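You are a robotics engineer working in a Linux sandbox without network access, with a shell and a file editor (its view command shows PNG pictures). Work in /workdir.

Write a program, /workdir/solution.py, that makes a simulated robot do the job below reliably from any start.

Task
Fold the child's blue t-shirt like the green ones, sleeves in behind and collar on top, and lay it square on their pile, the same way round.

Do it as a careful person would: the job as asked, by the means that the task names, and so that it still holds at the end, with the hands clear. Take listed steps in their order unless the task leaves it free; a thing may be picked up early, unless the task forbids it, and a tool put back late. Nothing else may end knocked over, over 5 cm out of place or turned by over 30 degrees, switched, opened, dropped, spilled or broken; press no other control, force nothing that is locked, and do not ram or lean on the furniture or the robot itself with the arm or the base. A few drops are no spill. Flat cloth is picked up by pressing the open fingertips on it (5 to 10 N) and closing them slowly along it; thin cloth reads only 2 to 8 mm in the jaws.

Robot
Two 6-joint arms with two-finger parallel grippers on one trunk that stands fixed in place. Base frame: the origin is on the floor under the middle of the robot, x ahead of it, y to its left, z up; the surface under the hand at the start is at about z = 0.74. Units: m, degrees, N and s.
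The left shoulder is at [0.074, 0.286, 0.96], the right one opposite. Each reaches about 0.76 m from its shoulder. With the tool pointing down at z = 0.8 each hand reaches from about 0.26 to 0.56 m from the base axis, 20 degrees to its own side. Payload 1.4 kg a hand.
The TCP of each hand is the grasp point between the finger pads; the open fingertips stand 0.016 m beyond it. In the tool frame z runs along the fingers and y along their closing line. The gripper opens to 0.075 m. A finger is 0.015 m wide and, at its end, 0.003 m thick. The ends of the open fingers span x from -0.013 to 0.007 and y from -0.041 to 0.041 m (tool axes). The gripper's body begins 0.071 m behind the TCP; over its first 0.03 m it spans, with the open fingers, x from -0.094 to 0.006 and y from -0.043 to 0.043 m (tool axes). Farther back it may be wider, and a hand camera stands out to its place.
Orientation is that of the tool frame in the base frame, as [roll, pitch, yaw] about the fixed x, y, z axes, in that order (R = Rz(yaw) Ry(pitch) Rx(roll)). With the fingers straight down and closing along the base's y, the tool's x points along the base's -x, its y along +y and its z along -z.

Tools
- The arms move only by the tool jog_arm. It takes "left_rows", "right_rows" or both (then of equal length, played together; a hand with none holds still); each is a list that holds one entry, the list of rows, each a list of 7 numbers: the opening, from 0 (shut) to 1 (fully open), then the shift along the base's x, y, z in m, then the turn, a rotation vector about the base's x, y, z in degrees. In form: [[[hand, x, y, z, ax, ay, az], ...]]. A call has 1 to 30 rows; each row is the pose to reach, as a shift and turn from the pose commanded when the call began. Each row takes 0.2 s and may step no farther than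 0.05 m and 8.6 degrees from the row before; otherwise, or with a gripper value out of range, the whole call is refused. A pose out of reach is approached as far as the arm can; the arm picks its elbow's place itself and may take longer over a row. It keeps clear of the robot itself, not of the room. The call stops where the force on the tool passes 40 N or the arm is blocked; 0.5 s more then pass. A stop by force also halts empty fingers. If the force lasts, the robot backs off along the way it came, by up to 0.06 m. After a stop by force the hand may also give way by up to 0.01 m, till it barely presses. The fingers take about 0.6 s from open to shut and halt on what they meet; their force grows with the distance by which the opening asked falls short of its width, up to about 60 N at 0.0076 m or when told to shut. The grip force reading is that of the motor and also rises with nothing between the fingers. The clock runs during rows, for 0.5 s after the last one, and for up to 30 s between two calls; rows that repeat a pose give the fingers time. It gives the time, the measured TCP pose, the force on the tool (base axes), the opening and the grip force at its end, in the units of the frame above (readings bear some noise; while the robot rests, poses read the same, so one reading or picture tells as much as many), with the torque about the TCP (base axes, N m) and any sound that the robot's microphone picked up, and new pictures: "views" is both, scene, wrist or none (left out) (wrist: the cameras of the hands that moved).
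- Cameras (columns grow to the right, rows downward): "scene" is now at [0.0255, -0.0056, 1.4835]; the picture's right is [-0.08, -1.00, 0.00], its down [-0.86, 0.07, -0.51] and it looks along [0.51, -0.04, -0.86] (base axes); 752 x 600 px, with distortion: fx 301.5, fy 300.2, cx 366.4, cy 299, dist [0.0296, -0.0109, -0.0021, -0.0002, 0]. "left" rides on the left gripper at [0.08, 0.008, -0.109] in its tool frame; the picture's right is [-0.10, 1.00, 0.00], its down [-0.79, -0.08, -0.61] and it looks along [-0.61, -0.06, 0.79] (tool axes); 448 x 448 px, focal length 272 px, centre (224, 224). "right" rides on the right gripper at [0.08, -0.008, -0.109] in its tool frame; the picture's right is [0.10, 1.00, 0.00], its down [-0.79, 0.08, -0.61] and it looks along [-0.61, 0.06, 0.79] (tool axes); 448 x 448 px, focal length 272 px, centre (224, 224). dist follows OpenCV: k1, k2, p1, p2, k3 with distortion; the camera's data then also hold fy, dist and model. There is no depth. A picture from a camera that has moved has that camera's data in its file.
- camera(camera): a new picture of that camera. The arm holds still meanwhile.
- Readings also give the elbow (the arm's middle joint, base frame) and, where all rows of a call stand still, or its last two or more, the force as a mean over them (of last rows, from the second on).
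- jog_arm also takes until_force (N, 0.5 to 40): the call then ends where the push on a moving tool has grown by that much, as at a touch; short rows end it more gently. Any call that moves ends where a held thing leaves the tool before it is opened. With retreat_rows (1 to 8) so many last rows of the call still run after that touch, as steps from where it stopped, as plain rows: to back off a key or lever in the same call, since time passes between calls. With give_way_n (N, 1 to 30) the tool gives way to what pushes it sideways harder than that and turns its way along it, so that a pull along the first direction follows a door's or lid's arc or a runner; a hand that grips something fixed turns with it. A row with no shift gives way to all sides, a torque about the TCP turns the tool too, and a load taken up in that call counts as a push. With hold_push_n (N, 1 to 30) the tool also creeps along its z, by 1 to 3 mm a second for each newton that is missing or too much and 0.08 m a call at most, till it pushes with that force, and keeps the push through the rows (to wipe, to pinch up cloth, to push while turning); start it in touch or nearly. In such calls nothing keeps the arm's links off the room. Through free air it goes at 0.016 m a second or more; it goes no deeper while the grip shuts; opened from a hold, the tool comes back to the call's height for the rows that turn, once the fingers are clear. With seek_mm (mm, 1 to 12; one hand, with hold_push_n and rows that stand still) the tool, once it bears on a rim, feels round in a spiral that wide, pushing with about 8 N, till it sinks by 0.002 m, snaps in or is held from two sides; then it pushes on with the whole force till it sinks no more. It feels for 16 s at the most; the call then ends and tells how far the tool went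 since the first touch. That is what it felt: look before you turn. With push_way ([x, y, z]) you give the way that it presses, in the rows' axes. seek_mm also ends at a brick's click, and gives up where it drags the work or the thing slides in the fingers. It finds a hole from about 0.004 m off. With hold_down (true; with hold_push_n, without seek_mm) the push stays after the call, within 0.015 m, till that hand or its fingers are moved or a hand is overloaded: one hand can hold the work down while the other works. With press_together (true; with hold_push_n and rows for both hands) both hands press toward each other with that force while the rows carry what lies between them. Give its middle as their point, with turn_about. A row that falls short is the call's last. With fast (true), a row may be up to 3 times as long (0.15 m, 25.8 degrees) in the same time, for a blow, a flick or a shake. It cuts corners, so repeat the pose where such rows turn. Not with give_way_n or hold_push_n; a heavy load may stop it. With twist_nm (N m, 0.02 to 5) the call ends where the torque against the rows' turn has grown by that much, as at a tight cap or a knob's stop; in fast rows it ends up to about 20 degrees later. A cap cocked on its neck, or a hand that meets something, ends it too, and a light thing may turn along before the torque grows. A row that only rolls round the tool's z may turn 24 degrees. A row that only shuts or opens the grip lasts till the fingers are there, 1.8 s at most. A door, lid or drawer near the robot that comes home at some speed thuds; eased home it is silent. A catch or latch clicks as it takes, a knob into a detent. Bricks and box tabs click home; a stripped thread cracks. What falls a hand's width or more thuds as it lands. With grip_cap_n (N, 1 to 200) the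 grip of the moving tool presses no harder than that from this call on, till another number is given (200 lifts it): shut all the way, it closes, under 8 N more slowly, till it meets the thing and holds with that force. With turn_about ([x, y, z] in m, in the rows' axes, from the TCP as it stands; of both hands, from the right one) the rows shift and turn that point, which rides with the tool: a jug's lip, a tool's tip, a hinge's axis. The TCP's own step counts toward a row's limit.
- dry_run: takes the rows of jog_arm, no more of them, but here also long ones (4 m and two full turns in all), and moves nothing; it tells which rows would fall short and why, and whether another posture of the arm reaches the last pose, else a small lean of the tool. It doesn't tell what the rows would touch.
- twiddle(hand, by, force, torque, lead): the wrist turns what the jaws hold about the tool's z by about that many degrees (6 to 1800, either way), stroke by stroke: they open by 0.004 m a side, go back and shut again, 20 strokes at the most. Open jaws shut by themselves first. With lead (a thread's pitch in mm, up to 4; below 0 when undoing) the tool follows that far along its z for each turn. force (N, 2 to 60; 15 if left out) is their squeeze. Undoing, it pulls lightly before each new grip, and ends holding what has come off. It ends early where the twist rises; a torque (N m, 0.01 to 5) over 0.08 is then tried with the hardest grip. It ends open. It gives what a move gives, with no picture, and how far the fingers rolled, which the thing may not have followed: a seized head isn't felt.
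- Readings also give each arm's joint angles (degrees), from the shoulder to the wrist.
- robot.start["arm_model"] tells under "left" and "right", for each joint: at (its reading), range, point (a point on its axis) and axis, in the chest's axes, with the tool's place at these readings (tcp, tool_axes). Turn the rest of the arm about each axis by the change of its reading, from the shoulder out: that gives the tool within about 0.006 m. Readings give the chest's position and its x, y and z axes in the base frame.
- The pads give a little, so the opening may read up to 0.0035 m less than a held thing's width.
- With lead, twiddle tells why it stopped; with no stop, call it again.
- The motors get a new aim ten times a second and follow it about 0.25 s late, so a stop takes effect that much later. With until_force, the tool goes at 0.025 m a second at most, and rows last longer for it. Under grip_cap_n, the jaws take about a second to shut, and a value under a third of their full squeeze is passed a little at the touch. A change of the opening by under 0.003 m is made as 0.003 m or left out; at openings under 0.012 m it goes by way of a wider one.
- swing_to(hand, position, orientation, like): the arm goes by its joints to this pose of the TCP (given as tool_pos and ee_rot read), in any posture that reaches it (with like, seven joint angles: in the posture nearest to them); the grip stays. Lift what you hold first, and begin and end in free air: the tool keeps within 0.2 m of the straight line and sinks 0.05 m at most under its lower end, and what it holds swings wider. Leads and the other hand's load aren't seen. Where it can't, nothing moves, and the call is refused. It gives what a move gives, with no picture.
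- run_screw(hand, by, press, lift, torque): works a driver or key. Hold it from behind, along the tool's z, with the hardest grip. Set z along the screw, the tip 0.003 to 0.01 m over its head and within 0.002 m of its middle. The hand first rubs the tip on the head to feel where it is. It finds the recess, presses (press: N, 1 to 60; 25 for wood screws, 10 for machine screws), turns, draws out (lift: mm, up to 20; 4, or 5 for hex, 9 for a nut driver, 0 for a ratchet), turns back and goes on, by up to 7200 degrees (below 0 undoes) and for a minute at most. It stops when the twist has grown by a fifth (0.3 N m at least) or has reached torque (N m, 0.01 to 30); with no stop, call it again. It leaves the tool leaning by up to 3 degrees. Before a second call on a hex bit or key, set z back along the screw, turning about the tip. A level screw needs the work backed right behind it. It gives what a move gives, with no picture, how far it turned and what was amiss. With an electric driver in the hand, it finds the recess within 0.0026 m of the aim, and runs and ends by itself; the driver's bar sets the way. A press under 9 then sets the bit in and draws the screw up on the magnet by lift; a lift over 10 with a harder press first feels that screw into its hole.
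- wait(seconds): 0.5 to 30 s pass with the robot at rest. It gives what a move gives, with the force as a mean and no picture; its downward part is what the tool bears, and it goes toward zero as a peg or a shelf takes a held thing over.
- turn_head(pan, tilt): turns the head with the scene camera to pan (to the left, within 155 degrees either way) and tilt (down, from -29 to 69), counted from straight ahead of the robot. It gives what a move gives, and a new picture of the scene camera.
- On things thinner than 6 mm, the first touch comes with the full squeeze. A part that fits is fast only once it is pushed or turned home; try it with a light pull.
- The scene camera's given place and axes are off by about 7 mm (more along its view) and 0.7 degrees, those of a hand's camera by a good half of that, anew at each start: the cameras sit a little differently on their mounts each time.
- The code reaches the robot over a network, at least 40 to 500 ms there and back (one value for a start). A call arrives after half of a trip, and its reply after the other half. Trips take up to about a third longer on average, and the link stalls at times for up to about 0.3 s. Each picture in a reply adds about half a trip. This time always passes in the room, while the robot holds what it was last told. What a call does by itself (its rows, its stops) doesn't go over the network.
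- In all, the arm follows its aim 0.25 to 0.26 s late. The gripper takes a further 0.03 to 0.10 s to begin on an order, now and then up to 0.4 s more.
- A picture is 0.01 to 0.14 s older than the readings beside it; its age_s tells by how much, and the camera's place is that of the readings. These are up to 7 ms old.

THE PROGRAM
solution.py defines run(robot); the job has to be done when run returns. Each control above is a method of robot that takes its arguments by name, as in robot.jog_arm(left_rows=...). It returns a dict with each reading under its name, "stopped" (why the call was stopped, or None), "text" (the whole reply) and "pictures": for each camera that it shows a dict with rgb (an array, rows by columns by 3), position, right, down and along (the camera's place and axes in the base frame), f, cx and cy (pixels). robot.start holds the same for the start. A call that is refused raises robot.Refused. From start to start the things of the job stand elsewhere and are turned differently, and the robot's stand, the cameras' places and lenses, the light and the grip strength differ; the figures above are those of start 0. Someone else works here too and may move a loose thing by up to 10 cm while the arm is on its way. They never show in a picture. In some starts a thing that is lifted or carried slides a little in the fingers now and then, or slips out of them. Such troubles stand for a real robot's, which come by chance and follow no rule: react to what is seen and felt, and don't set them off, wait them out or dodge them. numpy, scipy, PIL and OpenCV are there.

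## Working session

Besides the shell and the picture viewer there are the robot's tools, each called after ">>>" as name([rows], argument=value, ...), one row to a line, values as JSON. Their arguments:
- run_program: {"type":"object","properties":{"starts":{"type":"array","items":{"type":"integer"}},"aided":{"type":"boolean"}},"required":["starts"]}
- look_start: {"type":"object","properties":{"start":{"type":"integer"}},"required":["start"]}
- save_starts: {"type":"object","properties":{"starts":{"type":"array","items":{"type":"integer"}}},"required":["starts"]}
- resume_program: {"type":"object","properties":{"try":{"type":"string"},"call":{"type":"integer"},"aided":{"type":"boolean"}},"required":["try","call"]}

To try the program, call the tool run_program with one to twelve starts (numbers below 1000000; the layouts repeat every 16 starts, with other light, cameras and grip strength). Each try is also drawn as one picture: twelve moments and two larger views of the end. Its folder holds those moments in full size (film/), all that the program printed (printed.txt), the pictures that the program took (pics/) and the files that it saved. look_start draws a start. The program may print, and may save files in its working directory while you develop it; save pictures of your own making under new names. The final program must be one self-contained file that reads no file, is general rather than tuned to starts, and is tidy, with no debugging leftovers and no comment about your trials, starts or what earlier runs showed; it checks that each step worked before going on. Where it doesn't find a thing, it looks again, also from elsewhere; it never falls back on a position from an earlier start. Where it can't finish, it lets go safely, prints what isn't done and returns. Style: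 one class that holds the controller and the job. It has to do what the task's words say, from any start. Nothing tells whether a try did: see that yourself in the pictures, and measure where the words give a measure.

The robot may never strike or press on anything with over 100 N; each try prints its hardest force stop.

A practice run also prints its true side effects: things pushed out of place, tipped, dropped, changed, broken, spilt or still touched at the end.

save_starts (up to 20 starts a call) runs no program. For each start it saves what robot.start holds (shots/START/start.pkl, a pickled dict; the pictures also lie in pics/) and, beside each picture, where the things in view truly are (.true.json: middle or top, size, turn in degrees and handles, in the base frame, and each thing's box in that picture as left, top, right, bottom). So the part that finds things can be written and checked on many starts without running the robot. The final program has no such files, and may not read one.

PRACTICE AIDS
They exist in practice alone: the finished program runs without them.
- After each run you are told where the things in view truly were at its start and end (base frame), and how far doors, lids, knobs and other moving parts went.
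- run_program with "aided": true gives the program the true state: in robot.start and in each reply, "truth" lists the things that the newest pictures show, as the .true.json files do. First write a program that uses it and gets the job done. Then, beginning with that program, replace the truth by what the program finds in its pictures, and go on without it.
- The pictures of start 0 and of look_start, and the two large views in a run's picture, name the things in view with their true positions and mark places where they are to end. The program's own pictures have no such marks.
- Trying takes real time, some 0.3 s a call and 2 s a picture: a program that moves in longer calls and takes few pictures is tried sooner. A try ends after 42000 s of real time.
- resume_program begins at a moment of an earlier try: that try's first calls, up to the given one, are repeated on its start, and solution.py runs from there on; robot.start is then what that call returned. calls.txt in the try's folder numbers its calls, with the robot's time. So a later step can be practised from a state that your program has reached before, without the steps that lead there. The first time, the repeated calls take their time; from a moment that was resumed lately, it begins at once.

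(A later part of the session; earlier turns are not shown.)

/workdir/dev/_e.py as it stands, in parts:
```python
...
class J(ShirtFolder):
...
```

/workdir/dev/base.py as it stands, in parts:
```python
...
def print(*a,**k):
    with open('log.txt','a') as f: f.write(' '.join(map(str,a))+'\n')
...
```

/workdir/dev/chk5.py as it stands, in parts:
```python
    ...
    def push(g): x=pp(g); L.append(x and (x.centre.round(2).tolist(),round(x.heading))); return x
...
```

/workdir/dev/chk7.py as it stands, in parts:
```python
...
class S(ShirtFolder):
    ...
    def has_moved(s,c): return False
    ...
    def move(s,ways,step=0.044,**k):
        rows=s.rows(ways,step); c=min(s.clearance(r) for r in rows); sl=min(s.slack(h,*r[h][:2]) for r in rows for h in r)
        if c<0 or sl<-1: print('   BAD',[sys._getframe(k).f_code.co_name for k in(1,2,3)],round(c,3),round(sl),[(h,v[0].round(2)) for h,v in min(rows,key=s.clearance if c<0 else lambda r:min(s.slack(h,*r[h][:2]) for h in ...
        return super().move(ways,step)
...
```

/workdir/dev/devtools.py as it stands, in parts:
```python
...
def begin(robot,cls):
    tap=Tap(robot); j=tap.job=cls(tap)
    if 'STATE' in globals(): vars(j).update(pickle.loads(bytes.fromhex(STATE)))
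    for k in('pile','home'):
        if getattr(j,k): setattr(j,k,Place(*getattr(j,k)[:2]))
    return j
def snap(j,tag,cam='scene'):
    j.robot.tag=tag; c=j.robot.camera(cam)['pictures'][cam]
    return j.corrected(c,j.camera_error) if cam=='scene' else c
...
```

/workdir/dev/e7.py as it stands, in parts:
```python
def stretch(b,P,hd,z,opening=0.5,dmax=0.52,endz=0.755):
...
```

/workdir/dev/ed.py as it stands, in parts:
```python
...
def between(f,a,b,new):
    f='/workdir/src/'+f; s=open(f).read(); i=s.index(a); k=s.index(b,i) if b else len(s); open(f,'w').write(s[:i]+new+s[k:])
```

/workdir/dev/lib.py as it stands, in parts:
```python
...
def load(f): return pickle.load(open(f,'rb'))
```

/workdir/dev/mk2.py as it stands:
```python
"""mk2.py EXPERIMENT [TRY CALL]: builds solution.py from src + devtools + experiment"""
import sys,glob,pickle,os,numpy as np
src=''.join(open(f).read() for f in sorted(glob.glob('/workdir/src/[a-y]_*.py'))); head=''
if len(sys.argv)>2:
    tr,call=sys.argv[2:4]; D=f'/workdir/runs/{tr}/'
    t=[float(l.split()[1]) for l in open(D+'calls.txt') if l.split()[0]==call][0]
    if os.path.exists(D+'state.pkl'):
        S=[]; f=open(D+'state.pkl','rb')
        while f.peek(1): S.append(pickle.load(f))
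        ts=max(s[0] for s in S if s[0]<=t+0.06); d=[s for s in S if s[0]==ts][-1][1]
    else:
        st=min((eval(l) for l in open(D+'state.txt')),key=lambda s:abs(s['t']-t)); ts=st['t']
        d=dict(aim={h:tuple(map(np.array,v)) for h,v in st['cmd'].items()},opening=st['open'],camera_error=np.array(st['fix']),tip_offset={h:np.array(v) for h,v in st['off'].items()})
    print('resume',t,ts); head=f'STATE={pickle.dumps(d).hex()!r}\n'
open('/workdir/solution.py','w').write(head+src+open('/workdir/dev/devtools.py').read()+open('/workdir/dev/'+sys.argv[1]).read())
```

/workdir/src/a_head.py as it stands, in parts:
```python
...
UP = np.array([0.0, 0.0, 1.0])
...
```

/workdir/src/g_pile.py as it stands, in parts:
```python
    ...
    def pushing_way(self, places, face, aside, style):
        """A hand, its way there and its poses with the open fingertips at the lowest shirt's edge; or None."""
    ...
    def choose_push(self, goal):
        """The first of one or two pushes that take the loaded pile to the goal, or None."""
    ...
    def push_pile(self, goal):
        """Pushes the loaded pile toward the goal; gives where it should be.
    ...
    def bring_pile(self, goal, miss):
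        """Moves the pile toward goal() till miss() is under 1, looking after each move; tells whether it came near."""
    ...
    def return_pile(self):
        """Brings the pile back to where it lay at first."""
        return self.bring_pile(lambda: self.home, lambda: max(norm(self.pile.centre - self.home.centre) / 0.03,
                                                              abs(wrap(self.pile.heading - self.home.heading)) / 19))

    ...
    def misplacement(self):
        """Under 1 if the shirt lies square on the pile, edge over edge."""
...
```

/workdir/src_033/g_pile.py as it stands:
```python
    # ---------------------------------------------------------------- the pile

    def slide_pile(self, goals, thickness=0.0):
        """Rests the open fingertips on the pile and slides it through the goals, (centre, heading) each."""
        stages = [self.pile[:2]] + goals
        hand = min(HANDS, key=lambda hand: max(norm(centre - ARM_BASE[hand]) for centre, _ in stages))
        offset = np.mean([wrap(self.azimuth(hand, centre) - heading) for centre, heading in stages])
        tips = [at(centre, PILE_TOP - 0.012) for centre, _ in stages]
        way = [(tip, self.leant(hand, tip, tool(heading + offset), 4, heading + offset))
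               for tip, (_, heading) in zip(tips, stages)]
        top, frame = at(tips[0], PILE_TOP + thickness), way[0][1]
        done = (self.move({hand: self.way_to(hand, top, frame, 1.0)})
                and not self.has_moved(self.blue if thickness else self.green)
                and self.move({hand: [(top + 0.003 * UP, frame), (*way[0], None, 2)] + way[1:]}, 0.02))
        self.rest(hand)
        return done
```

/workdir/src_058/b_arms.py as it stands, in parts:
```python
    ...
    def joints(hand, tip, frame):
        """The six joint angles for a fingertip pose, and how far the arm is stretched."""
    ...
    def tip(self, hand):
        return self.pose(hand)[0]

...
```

```bash
cd /workdir; cat > tmp/e.py <<'E'
exec(open('/workdir/dev/ed.py').read())
between('g_pile.py','    def push_pile(self, goal):','    def bring_pile(','''    def push_pile(self, goal):
        """Pushes the loaded pile toward the goal; gives where it should be.

        Friction holds the hand up while the arm reaches out, so its height is set right after each stretch.
        """
        if not (push := self.choose_push(goal)):
            return None
        hand, over, (*poses, (end, _)) = self.pushing_way(*push)
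        if not self.move({hand: over}) or self.has_moved(self.blue):
            return None
        lift, reached = 0.002, self.pile
        for place, a, b in zip(push.places, poses, poses[1:]):
            outward = self.joints(hand, *b)[0][1] > self.joints(hand, *a)[0][1]
            lift = np.clip(lift, -0.01 if outward else 0, 0.004)
            if not self.move({hand: [(tip + lift * UP, frame) for tip, frame in (a, b)]}, until_force=30):
                self.jammed.append(push.face)
                break
            lift, reached = lift + end[2] - self.tip(hand)[2], place
        end, frame = self.aim[hand][0] + end - poses[-1][0], self.aim[hand][1]
        self.move({hand: [(end + 0.02 * UP, frame), (end + 0.1 * UP, frame)]}, 0.025)
        return reached

''')
E
python tmp/e.py
cat > dev/y1.py <<'E'
class Late(Exception): pass
_park=J.park_pile
def park(j):
    if j.reading['t']>560: raise Late()
    return _park(j)
J.park_pile=park
ALLOWED_FLAWS=(1.7,)*5
def run(robot):
    j=begin(robot,J)
    try: j.run(); print('END',j.pile,j.home); j.misplacement(); snap(j,'end')
    except Late: print('LATE')
    except Exception: print(traceback.format_exc())
E
cat dev/hdr.py dev/y1.py > dev/_e.py; python dev/mk2.py _e.py; cat dev/chk7.py | head -50
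```

```text
"""kinematic check of every motion with made-up outlines"""
import sys,time; sys.path.insert(0,'/workdir/dev'); from lib import *; import mock
PILES=[(0.497,-0.509),(0.137,-0.625),(0.497,-0.482),(0.537,-0.32),(0.49,-0.297),(0.67,-0.06),(0.505,-0.413),(0.48,-0.357),(0.503,-0.494),(0.462,-0.37),(0.451,-0.463),(0.421,-0.469),(0.536,-0.441),(0.538,-0.224),(0.424,-0.464),(0.498,-0.471)]
H=[-76,-134,-81,-96,-93,-16,-108,-86,-92,-86,-85,-88,-117,-66,-77,-72]
class S(ShirtFolder):
    O=None; top=False
    def has_moved(s,c): return False
    def find_pile(s,c,e=None): return e
    def followed(s,b,e): return e
    def choose_push(s,g): r=super().choose_push(g); print('   ',r and (r.face,r.style,round(r.aside,3),s.pushing_way(*r)[0])); return r
    def outline(s,c,z=0): return s.O
    def plan_hold(s,a,b): return super().plan_hold(s.O if s.real else np.array([[0.1,-.5],[.9,-.5],[.9,.5],[.1,.5]]),a,b)
    def is_loaded(s,c,p): return s.top
    def move(s,ways,step=0.044,**k):
        rows=s.rows(ways,step); c=min(s.clearance(r) for r in rows); sl=min(s.slack(h,*r[h][:2]) for r in rows for h in r)
        if c<0 or sl<-1: print('   BAD',[sys._getframe(k).f_code.co_name for k in(1,2,3)],round(c,3),round(sl),[(h,v[0].round(2)) for h,v in min(rows,key=s.clearance if c<0 else lambda r:min(s.slack(h,*r[h][:2]) for h in r)).items()])
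        return super().move(ways,step)
    def slide_pile(s,*a): r=super().slide_pile(*a); print('   slide',a[1:],r and (r.centre,round(r.heading))); return r
    def push_pile(s,*a): t=time.time(); r=super().push_pile(*a); print('   push',r and (r.centre,round(r.heading)),round(time.time()-t,1)); return r
mock.base.slack=lambda *a:0
for lay in map(int,sys.argv[1:]):
    pic=load([f for f in sorted(glob.glob('/workdir/runs/0[45][026]_*/p001*')) if int(f.split('start')[1].split('/')[0])%16==lay][-1])
    r=mock.Robot(0,lambda s,c:pic); s=S(r); s.O=j.outline(pic); s.survey(); s.table=j.find_table(pic,s.O.mean(axis=0)); s.choose_workplace()
    s.home=s.pile=Place(np.array(PILES[lay]),H[lay]+90.); print('LAYOUT',lay,s.origin,s.heading); print(' park',s.park_pile()); s.survey()
    s.O=s.resample(np.array([s.spot(*p) for p in ((0.19,0.094),(0.41,0.094),(0.41,-0.094),(0.19,-0.094))]),400); print(' stack',s.stack(s.heading))
    s.top=True; print(' return',s.return_pile(),s.home,round(r.st['t']))
```

```bash
cd /workdir; timeout 550 python dev/chk7.py 1 5 3 2>&1 | cut -c1-200
```

```text
LAYOUT 1 [ 0.322 -0.35 ] 27.300000000000004
 park True
   slide () (array([ 0.351, -0.335]), 27)
   BAD ['carry', 'draw_on', 'stack'] -0.0 4 [('left', array([ 0.24, -0.31,  0.79])), ('right', array([ 0.3 , -0.44,  0.79]))]
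   BAD ['let_go', 'draw_on', 'stack'] -0.0 5 [('left', array([ 0.24, -0.3 ,  0.8 ])), ('right', array([ 0.31, -0.45,  0.8 ]))]
 stack True
    (2, Style(facing=180, lean=-10, cost=0.3), np.float64(0.044), 'right')
   push (array([ 0.308, -0.35 ]), 8) 0.9
    (3, Style(facing=180, lean=-10, cost=0.3), np.float64(0.051), 'right')
   push (array([ 0.146, -0.63 ]), -58) 0.9
 return True Place(centre=array([ 0.137, -0.625]), heading=-44.0) 95
LAYOUT 5 [0.315 0.28 ] -21.840000000000003
   slide () (array([0.631, 0.437]), 59)
   slide () (array([0.541, 0.61 ]), -22)
 park True
   slide () (array([0.346, 0.268]), -22)
   BAD ['let_go', 'draw_on', 'stack'] -0.0 17 [('left', array([0.29, 0.39, 0.8 ])), ('right', array([0.22, 0.21, 0.8 ]))]
 stack True
    (3, Style(facing=180, lean=-10, cost=0.3), np.float64(-0.056), 'left')
   push (array([0.353, 0.148]), 18) 3.4
    (1, Style(facing=180, lean=-10, cost=0.3), np.float64(-0.056), 'left')
   push (array([0.335, 0.178]), 33) 4.2
    (3, Style(facing=0, lean=47, cost=0.9), np.float64(-0.026), 'left')
   BAD ['push_pile', 'push_pile', 'bring_pile'] -0.0 10 [('left', array([0.25, 0.28, 0.85]))]
   push (array([ 0.67, -0.06]), 67) 2.2
 return True Place(centre=array([ 0.67, -0.06]), heading=74.0) 123
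LAYOUT 3 [0.308 0.   ] -0.0
   slide () (array([ 0.537, -0.39 ]), 0)
 park True
   slide () (array([ 0.341, -0.   ]), 0)
 stack True
    (3, Style(facing=180, lean=-10, cost=0.3), np.float64(-0.056), 'right')
   push (array([ 0.434, -0.164]), 49) 1.0
    (3, Style(facing=180, lean=-10, cost=0.3), np.float64(0.039), 'right')
   push (array([ 0.537, -0.32 ]), 8) 1.0
 return True Place(centre=array([ 0.537, -0.32 ]), heading=-6.0) 95
```

```bash
cd /workdir; sed -i 's|self.home.centre) / 0.03,|self.home.centre) / 0.025,|' src/g_pile.py; python dev/mk2.py _e.py; grep -c '/ 0.025,' solution.py; find runs/058_* -path '*pics*' -name '*.png' -delete; find runs/054_* -name 'p*.pkl' ! -name 'p001*' ! -name '*stack*' ! -name '*attempt*' -delete; du -sh runs
```

```text
3
2.0G	runs
```

>>> run_program(starts=[241,257,273,289,245,261,277,293,227,230,221,220], aided=true)

```text
start 241: the program ran to its end; ended at 930 s after 507 calls; force stops 0; side effects: guest pile was pushed out of place; picture: runs/059_start241/film.png
truly, at the start (base frame, m): blue t-shirt middle [0.412, -0.279, 0.766], its own corners (two of the hem, then the upper outer ends) [[0.421, -0.296, 0.741], [0.435, -0.23, 0.741], [0.443, -0.189, 0.745], [0.412, -0.378, 0.741]], the middle of its top edge [0.49, -0.194, 0.741], 24% lying open; folded green t-shirt middle [0.137, -0.625, 0.771], turned -134.0 degrees; folded green t-shirt middle [0.138, -0.622, 0.75], turned -137.0 degrees
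truly, at the end (base frame, m): blue t-shirt middle [0.15, -0.629, 0.795], its own corners (two of the hem, then the upper outer ends) [[0.195, -0.585, 0.791], [0.234, -0.601, 0.798], [0.205, -0.64, 0.791], [0.16, -0.618, 0.786]], the middle of its top edge [0.232, -0.536, 0.784], 31% lying open; folded green t-shirt middle [0.16, -0.618, 0.771], turned -52.0 degrees; folded green t-shirt middle [0.151, -0.6, 0.75], turned -62.0 degrees

start 257: the program ran to its end; ended at 601 s after 263 calls; force stops 0; side effects: guest pile was pushed out of place; picture: runs/059_start257/film.png
truly, at the start (base frame, m): blue t-shirt middle [0.412, -0.279, 0.766], its own corners (two of the hem, then the upper outer ends) [[0.421, -0.296, 0.741], [0.435, -0.23, 0.741], [0.443, -0.189, 0.745], [0.412, -0.378, 0.741]], the middle of its top edge [0.49, -0.194, 0.741], 24% lying open; folded green t-shirt middle [0.137, -0.625, 0.771], turned -134.0 degrees; folded green t-shirt middle [0.138, -0.622, 0.75], turned -137.0 degrees
truly, at the end (base frame, m): blue t-shirt middle [0.468, -0.199, 0.759], its own corners (two of the hem, then the upper outer ends) [[0.353, -0.045, 0.747], [0.422, -0.222, 0.744], [0.467, -0.055, 0.753], [0.553, -0.247, 0.743]], the middle of its top edge [0.578, -0.272, 0.742], 31% lying open; folded green t-shirt middle [0.491, -0.702, 0.75], turned -77.0 degrees; folded green t-shirt middle [0.506, -0.745, 0.771], turned -78.0 degrees

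start 273: the program ran to its end; ended at 610 s after 281 calls; force stops 0; side effects: none; picture: runs/059_start273/film.png
truly, at the start (base frame, m): blue t-shirt middle [0.412, -0.279, 0.766], its own corners (two of the hem, then the upper outer ends) [[0.421, -0.296, 0.741], [0.435, -0.23, 0.741], [0.443, -0.189, 0.745], [0.412, -0.378, 0.741]], the middle of its top edge [0.49, -0.194, 0.741], 24% lying open; folded green t-shirt middle [0.137, -0.625, 0.771], turned -134.0 degrees; folded green t-shirt middle [0.138, -0.622, 0.75], turned -137.0 degrees
truly, at the end (base frame, m): blue t-shirt middle [0.126, -0.593, 0.797], its own corners (two of the hem, then the upper outer ends) [[0.204, -0.646, 0.795], [0.126, -0.681, 0.788], [0.073, -0.618, 0.797], [0.119, -0.638, 0.814]], the middle of its top edge [0.176, -0.695, 0.783], 28% lying open; folded green t-shirt middle [0.126, -0.603, 0.771], turned -145.0 degrees; folded green t-shirt middle [0.127, -0.609, 0.75], turned -148.0 degrees

start 289: the program ran to its end; ended at 765 s after 335 calls; force stops 0; side effects: none; picture: runs/059_start289/film.png
truly, at the start (base frame, m): blue t-shirt middle [0.412, -0.279, 0.766], its own corners (two of the hem, then the upper outer ends) [[0.421, -0.296, 0.741], [0.435, -0.23, 0.741], [0.443, -0.189, 0.745], [0.412, -0.378, 0.741]], the middle of its top edge [0.49, -0.194, 0.741], 24% lying open; folded green t-shirt middle [0.137, -0.625, 0.771], turned -134.0 degrees; folded green t-shirt middle [0.138, -0.622, 0.75], turned -137.0 degrees
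truly, at the end (base frame, m): blue t-shirt middle [0.141, -0.596, 0.795], its own corners (two of the hem, then the upper outer ends) [[0.191, -0.655, 0.787], [0.091, -0.676, 0.79], [0.151, -0.66, 0.787], [0.132, -0.661, 0.801]], the middle of its top edge [0.192, -0.714, 0.78], 30% lying open; folded green t-shirt middle [0.15, -0.601, 0.771], turned -151.0 degrees; folded green t-shirt middle [0.152, -0.602, 0.75], turned -154.0 degrees

start 245: the program ran to its end; ended at 568 s after 232 calls; force stops 0; side effects: none; picture: runs/059_start245/film.png
truly, at the start (base frame, m): blue t-shirt middle [0.461, 0.237, 0.766], its own corners (two of the hem, then the upper outer ends) [[0.477, 0.247, 0.741], [0.411, 0.257, 0.741], [0.369, 0.263, 0.745], [0.56, 0.242, 0.741]], the middle of its top edge [0.372, 0.31, 0.741], 24% lying open; folded green t-shirt middle [0.667, -0.056, 0.771], turned -16.0 degrees
truly, at the end (base frame, m): blue t-shirt middle [0.672, -0.06, 0.797], its own corners (two of the hem, then the upper outer ends) [[0.681, 0.015, 0.785], [0.713, -0.017, 0.786], [0.69, -0.077, 0.786], [0.668, -0.069, 0.792]], the middle of its top edge [0.715, 0.061, 0.783], 28% lying open

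start 261: the program ran to its end; ended at 546 s after 271 calls; force stops 0; side effects: none; picture: runs/059_start261/film.png
truly, at the start (base frame, m): blue t-shirt middle [0.461, 0.237, 0.766], its own corners (two of the hem, then the upper outer ends) [[0.477, 0.247, 0.741], [0.411, 0.257, 0.741], [0.369, 0.263, 0.745], [0.56, 0.242, 0.741]], the middle of its top edge [0.372, 0.31, 0.741], 24% lying open; folded green t-shirt middle [0.667, -0.056, 0.771], turned -16.0 degrees
truly, at the end (base frame, m): blue t-shirt middle [0.684, -0.059, 0.796], its own corners (two of the hem, then the upper outer ends) [[0.651, 0.006, 0.796], [0.771, -0.042, 0.795], [0.671, -0.042, 0.787], [0.718, -0.021, 0.791]], the middle of its top edge [0.744, 0.056, 0.783], 30% lying open

start 277: the program ran to its end; ended at 573 s after 263 calls; force stops 0; side effects: none; picture: runs/059_start277/film.png
truly, at the start (base frame, m): blue t-shirt middle [0.461, 0.237, 0.766], its own corners (two of the hem, then the upper outer ends) [[0.477, 0.247, 0.741], [0.411, 0.257, 0.741], [0.369, 0.263, 0.745], [0.56, 0.242, 0.741]], the middle of its top edge [0.372, 0.31, 0.741], 24% lying open; folded green t-shirt middle [0.667, -0.056, 0.771], turned -16.0 degrees
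truly, at the end (base frame, m): blue t-shirt middle [0.687, -0.046, 0.794], its own corners (two of the hem, then the upper outer ends) [[0.731, -0.003, 0.787], [0.727, -0.013, 0.789], [0.669, 0.006, 0.793], [0.716, -0.026, 0.801]], the middle of its top edge [0.731, 0.068, 0.783], 28% lying open

start 293: the program ran to its end; ended at 729 s after 331 calls; force stops 0; side effects: none; picture: runs/059_start293/film.png
truly, at the start (base frame, m): blue t-shirt middle [0.461, 0.237, 0.766], its own corners (two of the hem, then the upper outer ends) [[0.477, 0.247, 0.741], [0.411, 0.257, 0.741], [0.369, 0.263, 0.745], [0.56, 0.242, 0.741]], the middle of its top edge [0.372, 0.31, 0.741], 24% lying open
truly, at the end (base frame, m): blue t-shirt middle [0.678, -0.073, 0.795], its own corners (two of the hem, then the upper outer ends) [[0.652, 0.041, 0.786], [0.716, -0.042, 0.794], [0.702, -0.04, 0.787], [0.72, -0.052, 0.804]], the middle of its top edge [0.735, 0.037, 0.785], 29% lying open

start 227: the program ran to its end; ended at 390 s after 218 calls; force stops 0; side effects: none; picture: runs/059_start227/film.png
truly, at the start (base frame, m): blue t-shirt middle [0.488, 0.094, 0.766], its own corners (two of the hem, then the upper outer ends) [[0.507, 0.095, 0.741], [0.452, 0.134, 0.741], [0.418, 0.158, 0.745], [0.579, 0.054, 0.741]], the middle of its top edge [0.441, 0.199, 0.741], 24% lying open; folded green t-shirt middle [0.537, -0.32, 0.771], turned -96.0 degrees; folded green t-shirt middle [0.536, -0.322, 0.75], turned -98.0 degrees
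truly, at the end (base frame, m): blue t-shirt middle [0.501, -0.316, 0.795], its own corners (two of the hem, then the upper outer ends) [[0.571, -0.231, 0.785], [0.566, -0.348, 0.791], [0.516, -0.319, 0.786], [0.54, -0.358, 0.795]], the middle of its top edge [0.623, -0.304, 0.783], 29% lying open; folded green t-shirt middle [0.516, -0.326, 0.771], turned -90.0 degrees; folded green t-shirt middle [0.517, -0.326, 0.75], turned -90.0 degrees

start 230: the program ran to its end; ended at 487 s after 247 calls; force stops 0; side effects: none; picture: runs/059_start230/film.png
truly, at the start (base frame, m): blue t-shirt middle [0.497, -0.086, 0.766], its own corners (two of the hem, then the upper outer ends) [[0.516, -0.085, 0.741], [0.461, -0.046, 0.741], [0.427, -0.022, 0.745], [0.588, -0.126, 0.741]], the middle of its top edge [0.45, 0.019, 0.741], 24% lying open; folded green t-shirt middle [0.505, -0.413, 0.771], turned -108.0 degrees; folded green t-shirt middle [0.503, -0.409, 0.75], turned -110.0 degrees
truly, at the end (base frame, m): blue t-shirt middle [0.468, -0.422, 0.796], its own corners (two of the hem, then the upper outer ends) [[0.527, -0.42, 0.799], [0.52, -0.431, 0.803], [0.516, -0.453, 0.792], [0.465, -0.379, 0.786]], the middle of its top edge [0.589, -0.441, 0.783], 30% lying open; folded green t-shirt middle [0.485, -0.418, 0.771], turned -94.0 degrees; folded green t-shirt middle [0.486, -0.419, 0.75], turned -92.0 degrees

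start 221: the program ran to its end; ended at 449 s after 229 calls; force stops 0; side effects: none; picture: runs/059_start221/film.png
truly, at the start (base frame, m): blue t-shirt middle [0.436, 0.221, 0.766], its own corners (two of the hem, then the upper outer ends) [[0.451, 0.21, 0.741], [0.434, 0.275, 0.741], [0.423, 0.316, 0.745], [0.478, 0.132, 0.741]], the middle of its top edge [0.468, 0.332, 0.741], 24% lying open; folded green t-shirt middle [0.538, -0.224, 0.771], turned -66.0 degrees; folded green t-shirt middle [0.535, -0.222, 0.75], turned -69.0 degrees
truly, at the end (base frame, m): blue t-shirt middle [0.497, -0.233, 0.794], its own corners (two of the hem, then the upper outer ends) [[0.548, -0.195, 0.793], [0.568, -0.246, 0.786], [0.516, -0.191, 0.798], [0.45, -0.179, 0.794]], the middle of its top edge [0.622, -0.191, 0.782], 32% lying open

start 220: the program ran to its end; ended at 556 s after 264 calls; force stops 0; side effects: none; picture: runs/059_start220/film.png
truly, at the start (base frame, m): blue t-shirt middle [0.433, -0.046, 0.766], its own corners (two of the hem, then the upper outer ends) [[0.452, -0.049, 0.741], [0.407, 0.0, 0.741], [0.378, 0.031, 0.745], [0.513, -0.105, 0.741]], the middle of its top edge [0.409, 0.066, 0.741], 24% lying open; folded green t-shirt middle [0.536, -0.441, 0.771], turned -117.0 degrees; folded green t-shirt middle [0.534, -0.432, 0.75], turned -120.0 degrees
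truly, at the end (base frame, m): blue t-shirt middle [0.515, -0.425, 0.795], its own corners (two of the hem, then the upper outer ends) [[0.58, -0.461, 0.795], [0.531, -0.468, 0.79], [0.525, -0.471, 0.794], [0.545, -0.384, 0.796]], the middle of its top edge [0.609, -0.517, 0.781], 32% lying open; folded green t-shirt middle [0.519, -0.434, 0.771], turned -131.0 degrees; folded green t-shirt middle [0.517, -0.431, 0.75], turned -131.0 degrees
```

```bash
cd /workdir; cat > dev/brief.sh <<'E'
for d in /workdir/runs/$1_*; do echo == ${d##*/}; grep -E '^(VARIANT|TURN_OVER|FIT_FLAT|FOLD_SIDES|FOLD_COLLAR|FLAW|MISPL|ATTEMPT|STACK|FETCH|RETURN|DRAW|DRAG|LATE|END|Trace|Not done|.*Error)' $d/log.txt | sed -E 's/np.float(64|32)//g; s/array//g; s/([0-9]\.[0-9]{2})[0-9]+/\1/g; s/TURN_OVER +None/./; s/TURN_OVER +//; s/FIT_FLAT.*, \(?([0-9.]+)\)?\)/[\1]/; s/MISPLACEMENT/MIS/; s/  +/ /g' | tr '\n' ' ' | cut -c1-1500; echo; done
E
bash dev/brief.sh 059; python dev/parts.py 059
```

```text
== 059_start220
. turned laid [1.37] . laid [0.81] FOLD_SIDES (377, 2) FOLD_COLLAR 0.39 FLAW 0.71 FETCH_PILE True DRAW_ON True STACK True MIS 0.60 FLAW 1.10 RETURN_PILE True MIS 0.50 ATTEMPT 1.10 RETURN_PILE True Not done: the shirt does not lie neat and square on the pile END Place(centre=([ 0.52, -0.43]), heading=-41.98) Place(centre=([ 0.53, -0.43]), heading=-26.45) MIS 0.50 

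== 059_start221
. . turned laid [1.37] . laid [1.07] FOLD_SIDES (384, 2) FOLD_COLLAR -1.91 FLAW 1.60 FETCH_PILE True DRAW_ON True STACK True MIS 0.84 FLAW 1.45 RETURN_PILE True MIS 1.07 ATTEMPT 1.45 RETURN_PILE True Not done: the shirt does not lie neat and square on the pile END Place(centre=([ 0.52, -0.22]), heading=25.22) Place(centre=([ 0.54, -0.21]), heading=23.48) MIS 1.09 

== 059_start227
. turned laid [0.63] FOLD_SIDES (395, 2) FOLD_COLLAR 0.23 FLAW 0.89 FETCH_PILE True DRAW_ON True STACK True MIS 0.59 FLAW 0.61 RETURN_PILE True MIS 0.67 ATTEMPT 0.61 RETURN_PILE True END Place(centre=([ 0.51, -0.33]), heading=5.07) Place(centre=([ 0.53 , -0.32]), heading=-5.79) MIS 0.70 

== 059_start230
. turned laid [1.79] . laid [0.75] FOLD_SIDES (422, 2) FOLD_COLLAR -0.97 FLAW 0.90 FETCH_PILE True DRAW_ON True STACK True MIS 1.16 FLAW 0.84 RETURN_PILE True MIS 1.05 ATTEMPT 1.16 RETURN_PILE True Not done: the shirt does not lie neat and square on the pile END Place(centre=([ 0.49, -0.42]), heading=2.08) Place(centre=([ 0.50, -0.40]), heading=-15.65) MIS 1.03 

== 059_start241
. . turned laid [2.52] . laid [0.78] FOLD_SIDES (365, 2) FOLD_COLLAR 29.49 FLAW 1.09 FETCH_PILE True DRAW_ON True STACK True MIS 0.68 FLAW 1.43 RETURN_PILE False MIS 1.46 ATTEMPT 1.43 RETURN_PILE True Not done: the shirt does not lie neat and square on the pile END Place(centre=([ 0.17, -0.62]), heading=-59.99) Place(centre=([ 0.14, -0.61]), heading=-45.43) MIS 1.39 

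== 059_start245
. laid [1.41] . laid [0.72] FOLD_SIDES (349, 2) FOLD_COLLAR -25.52 FLAW 1.12 FETCH_PILE True DRAW_ON True STACK True MIS 0.62 FLAW 1.05 RETURN_PILE True MIS 0.73 ATTEMPT 1.05 RETURN_PILE True Not done: the shirt does not lie neat and square on the pile END Place(centre=([ 0.68, -0.02]), heading=62.58) Place(centre=([ 0.66, -0.05 ]), heading=74.21) MIS 0.73 

== 059_start257
. turned . . . laid [0.86] FOLD_SIDES (340, 2) FOLD_COLLAR 26.07 FLAW 1.62 FETCH_PILE True DRAW_ON True STACK True MIS 1.41 FLAW 1.94 ATTEMPT None DRAG_IN None . LATE 

== 059_start261
. . laid [0.70] FOLD_SIDES (312, 2) FOLD_COLLAR -23.87 FLAW 1.29 FETCH_PILE True DRAW_ON True STACK True MIS 1.42 FLAW 1.53 RETURN_PILE True MIS 0.71 ATTEMPT 1.53 RETURN_PILE True Not done: the shirt does not lie neat and square on the pile END Place(centre=([ 0.69, -0.02]), heading=62.47) Place(centre=([ 0.66, -0.05]), heading=73.33) MIS 0.72 

== 059_start273
. . turned laid [1.29] . laid [0.89] FOLD_SIDES (366, 2) FOLD_COLLAR 34.28 FLAW 1.83 FETCH_PILE True DRAW_ON True STACK True MIS 1.15 FLAW 1.57 RETURN_PILE True MIS 1.07 ATTEMPT 1.57 RETURN_PILE True Not done: the shirt does not lie neat and square on the pile END Place(centre=([ 0.14, -0.60]), heading=-59.79) Place(centre=([ 0.14, -0.61]), heading=-46.05) MIS 0.90 

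== 059_start277
. laid [2.37] . laid [2.94] . laid [0.60] FOLD_SIDES (284, 2) FOLD_COLLAR -25.78 FLAW 1.06 FETCH_PILE True DRAW_ON True STACK True MIS 0.40 FLAW 1.18 RETURN_PILE False MIS 1.20 ATTEMPT 1.18 RETURN_PILE False Not done: the shirt does not lie neat and square on the pile Not done: the pile is not back in its place END Place(centre=([ 0.70, -0.02]), heading=58.66) Place(centre=([ 0.66, -0.05]), heading=70.71) MIS 1.25 

== 059_start289
. . . turned laid [1.86] . laid [0.50] FOLD_SIDES (314, 2) FOLD_COLLAR 31.10 FLAW 0.62 FETCH_PILE True DRAW_ON True STACK True MIS 0.66 FLAW 0.94 RETURN_PILE True MIS 0.73 ATTEMPT 0.94 RETURN_PILE True END Place(centre=([ 0.15, -0.61 ]), heading=-64.05) Place(centre=([ 0.14, -0.61]), heading=-45.40) MIS 0.73 

== 059_start293
. . . . . turned laid [2.22] . . turned laid [1.61] . laid [0.67] FOLD_SIDES (314, 2) FOLD_COLLAR -21.97 FLAW 0.83 FETCH_PILE True DRAW_ON True STACK True MIS 1.54 FLAW 1.25 RETURN_PILE True MIS 0.74 ATTEMPT 1.54 RETURN_PILE True Not done: the shirt does not lie neat and square on the pile END Place(centre=([ 0.68, -0.05]), heading=67.96) Place(centre=([ 0.66, -0.05]), heading=75.10) MIS 0.73 

059_start220 53 table [10. 11.  7. 13. -1. 23.] 0.72
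059_start220 60 pile  [12. 22.  9. 14.  2. 26.] 1.1
059_start221 58 table [  4.  32.   3.  15. -13.  26.] 1.61
059_start221 65 pile  [11. 29.  5. 14. -2. 23.] 1.46
059_start227 48 table [ 9.  7.  3. 18. -3. 16.] 0.9
059_start227 55 pile  [ 3.  7.  6. 11.  3. 20.] 0.62
059_start230 53 table [ 0.  5.  5. 14.  4. 29.] 0.9
059_start230 60 pile  [-1. 15.  7. 13.  5. 27.] 0.84
059_start241 65 table [-2. 22.  4. 14.  8. 22.] 1.09
059_start241 73 pile  [-5. 29.  6. 15.  9. 18.] 1.44
059_start245 57 table [-4. 22.  8. 18. 12. 21.] 1.12
059_start245 64 pile  [-3. 21.  4. 12. 17. 23.] 1.05
059_start257 64 table [11. 32.  6. 17. -1. 45.] 1.62
059_start257 72 pile  [  3.  39.  12.  16. -12.  27.] 1.94
059_start261 63 table [-1. 23.  6. 18. -4. 41.] 1.29
059_start261 70 pile  [-0. 31.  5. 12. 12. 47.] 1.53
059_start273 65 table [-9. 37.  7. 18.  9. 36.] 1.84
059_start273 73 pile  [-19.  32.  17.  16. -12.  40.] 1.58
059_start277 64 table [-1. 21.  4. 18.  4. 33.] 1.06
059_start277 71 pile  [-5. 22.  4. 13. 10. 38.] 1.18
059_start289 69 table [ 7.  6.  4. 11.  2. 20.] 0.62
059_start289 77 pile  [ 7. 19.  6. 12.  6. 21.] 0.94
059_start293 87 table [-2. 16.  5. 17. 12. 20.] 0.84
059_start293 94 pile  [-4. 25.  7. 12. -2. 24.] 1.26
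```

View /workdir/tmp/r.png

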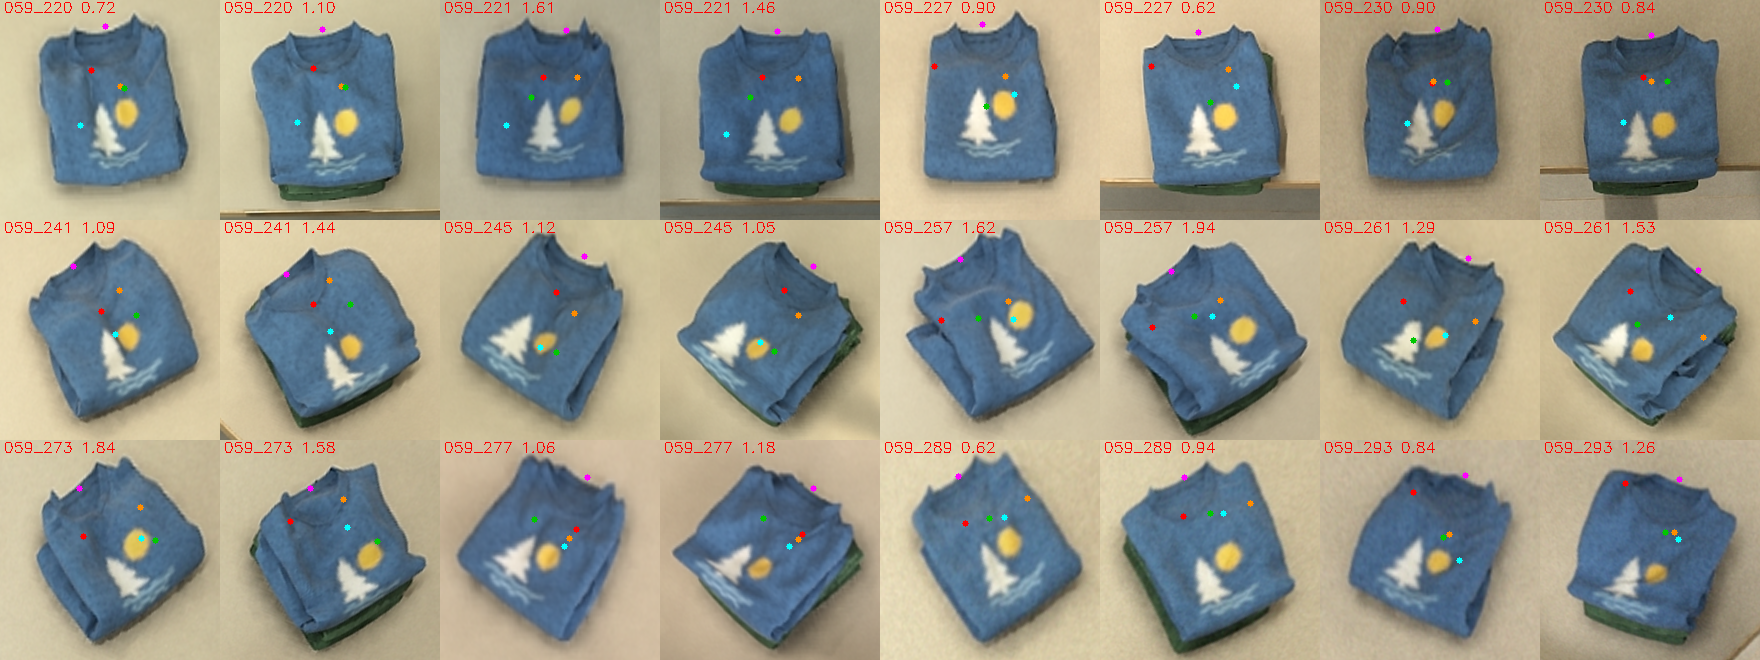

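```bash
cd /workdir; cat dev/mis.py; cat dev/lib.py; python - <<'E'
import pickle,glob
c=pickle.load(open(glob.glob('/workdir/runs/059_start245/p064*')[0],'rb'))
for t in c['truth']: print(t)
E
```

```text
"""mis.py RUNS: parts of misplacement, by the estimated and by the true pile"""
import sys,glob,re,ast; exec(open('/workdir/dev/lib.py').read()); ims=[]
def parts(pile):
    outlines=[j.outline(j.cam,PILE_TOP+z) for z in (0.006,0.02)]; local=(np.array(outlines)-pile[0])@axes(pile[1])
    e=np.c_[local.max(axis=1),-local.min(axis=1)].min(axis=0)-np.tile(FOLDED/2,2)
    return np.round(np.r_[e*1000,j.measure(outlines[0],pile[1])[0].heading-pile[1]]).astype(int)
for run in sys.argv[1:]:
  for d in sorted(glob.glob(f'/workdir/runs/{run}_*')):
    last=None
    for l in open(d+'/log.txt'):
        if m:=re.match(r'\s+pic(\d+)',l): n=int(m[1])
        if m:=re.match(r'SIGHT_PILE.*centre=\(\[\s*(\S+?)\s*,\s*(\S+?)\s*\]\), heading=(\S+?)\)',l): P=(np.array([float(m[1]),float(m[2])]),float(m[3]))
        if l.startswith('END'): break
        if l.startswith('MISPL'):
            for f in glob.glob(f'{d}/p{n:03d}_*'):
                c=j.cam=load(f); G=sorted([t for t in c['truth'] if 'green' in t['name']],key=lambda t:-t['centre'][2]); B=[t for t in c['truth'] if 'blue' in t['name']][0]
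                o=f"{d[-12:]} {n} {l.split()[1][:4]} far,left,near,right,skew {parts(P)}"
                if G:
                    T=(np.array(G[0]['centre'][:2]),G[0]['yaw']+90); C=(np.array(B['corners']+[B['neck']])[:,:2]-T[0])@axes(T[1])
                    o+=f" by true pile {parts(T)} true corners {np.round(1000*(np.r_[C.max(0),-C.min(0)]-np.tile(FOLDED/2,2))).astype(int)}"
                print(o,B.get('size'))
                im=np.ascontiguousarray(j.top_view(c,*P,(0.33,0.33),PILE_TOP+0.01,0.0012).clip(0,255).astype(np.uint8)); a=((0.165-FOLDED/2)/0.0012).astype(int)[::-1]; cv2.rectangle(im,tuple(a.tolist()),tuple((275-a).tolist()),(255,0,0),1); cv2.putText(im,d[-3:],(3,12),0,.5,(255,0,0),1); ims.append(im)
viz.sheet(ims,6,'/workdir/tmp/r.png')
import sys,glob,pickle,numpy as np,cv2
sys.path.insert(0,'/workdir/dev'); import viz
exec(''.join(open(f).read() for f in sorted(glob.glob('/workdir/src/[a-y]_*.py'))))
np.set_printoptions(precision=3,suppress=True,linewidth=160)
class R_: start=pickle.load(open('/workdir/shots/0/start.pkl','rb'))
j=ShirtFolder(R_)
import __main__; __main__.Pile=namedtuple("Pile","centre heading length width"); __main__.Place=Place
def load(f): return pickle.load(open(f,'rb'))
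{'name': 'blue t-shirt', 'centre': [0.396, 0.304, 0.797], 'corners': [[0.431, 0.171, 0.787], [0.539, 0.298, 0.791], [0.396, 0.424, 0.8], [0.272, 0.289, 0.801]], 'top_z': 0.822, 'own_corners': [[0.465, 0.276, 0.785], [0.427, 0.254, 0.787], [0.374, 0.291, 0.786], [0.387, 0.311, 0.791]], 'lies_open': 0.28, 'neck': [0.501, 0.232, 0.783]}
{'name': 'folded green t-shirt', 'centre': [0.414, 0.288, 0.771], 'size': [0.189, 0.229, 0.021], 'yaw': -129.0, 'tilt': 0, 'foot_top_z': [0.761, 0.782]}
{'name': 'folded green t-shirt', 'centre': [0.418, 0.293, 0.75], 'size': [0.189, 0.229, 0.021], 'yaw': -132.0, 'tilt': 0, 'foot_top_z': [0.738, 0.762]}
```

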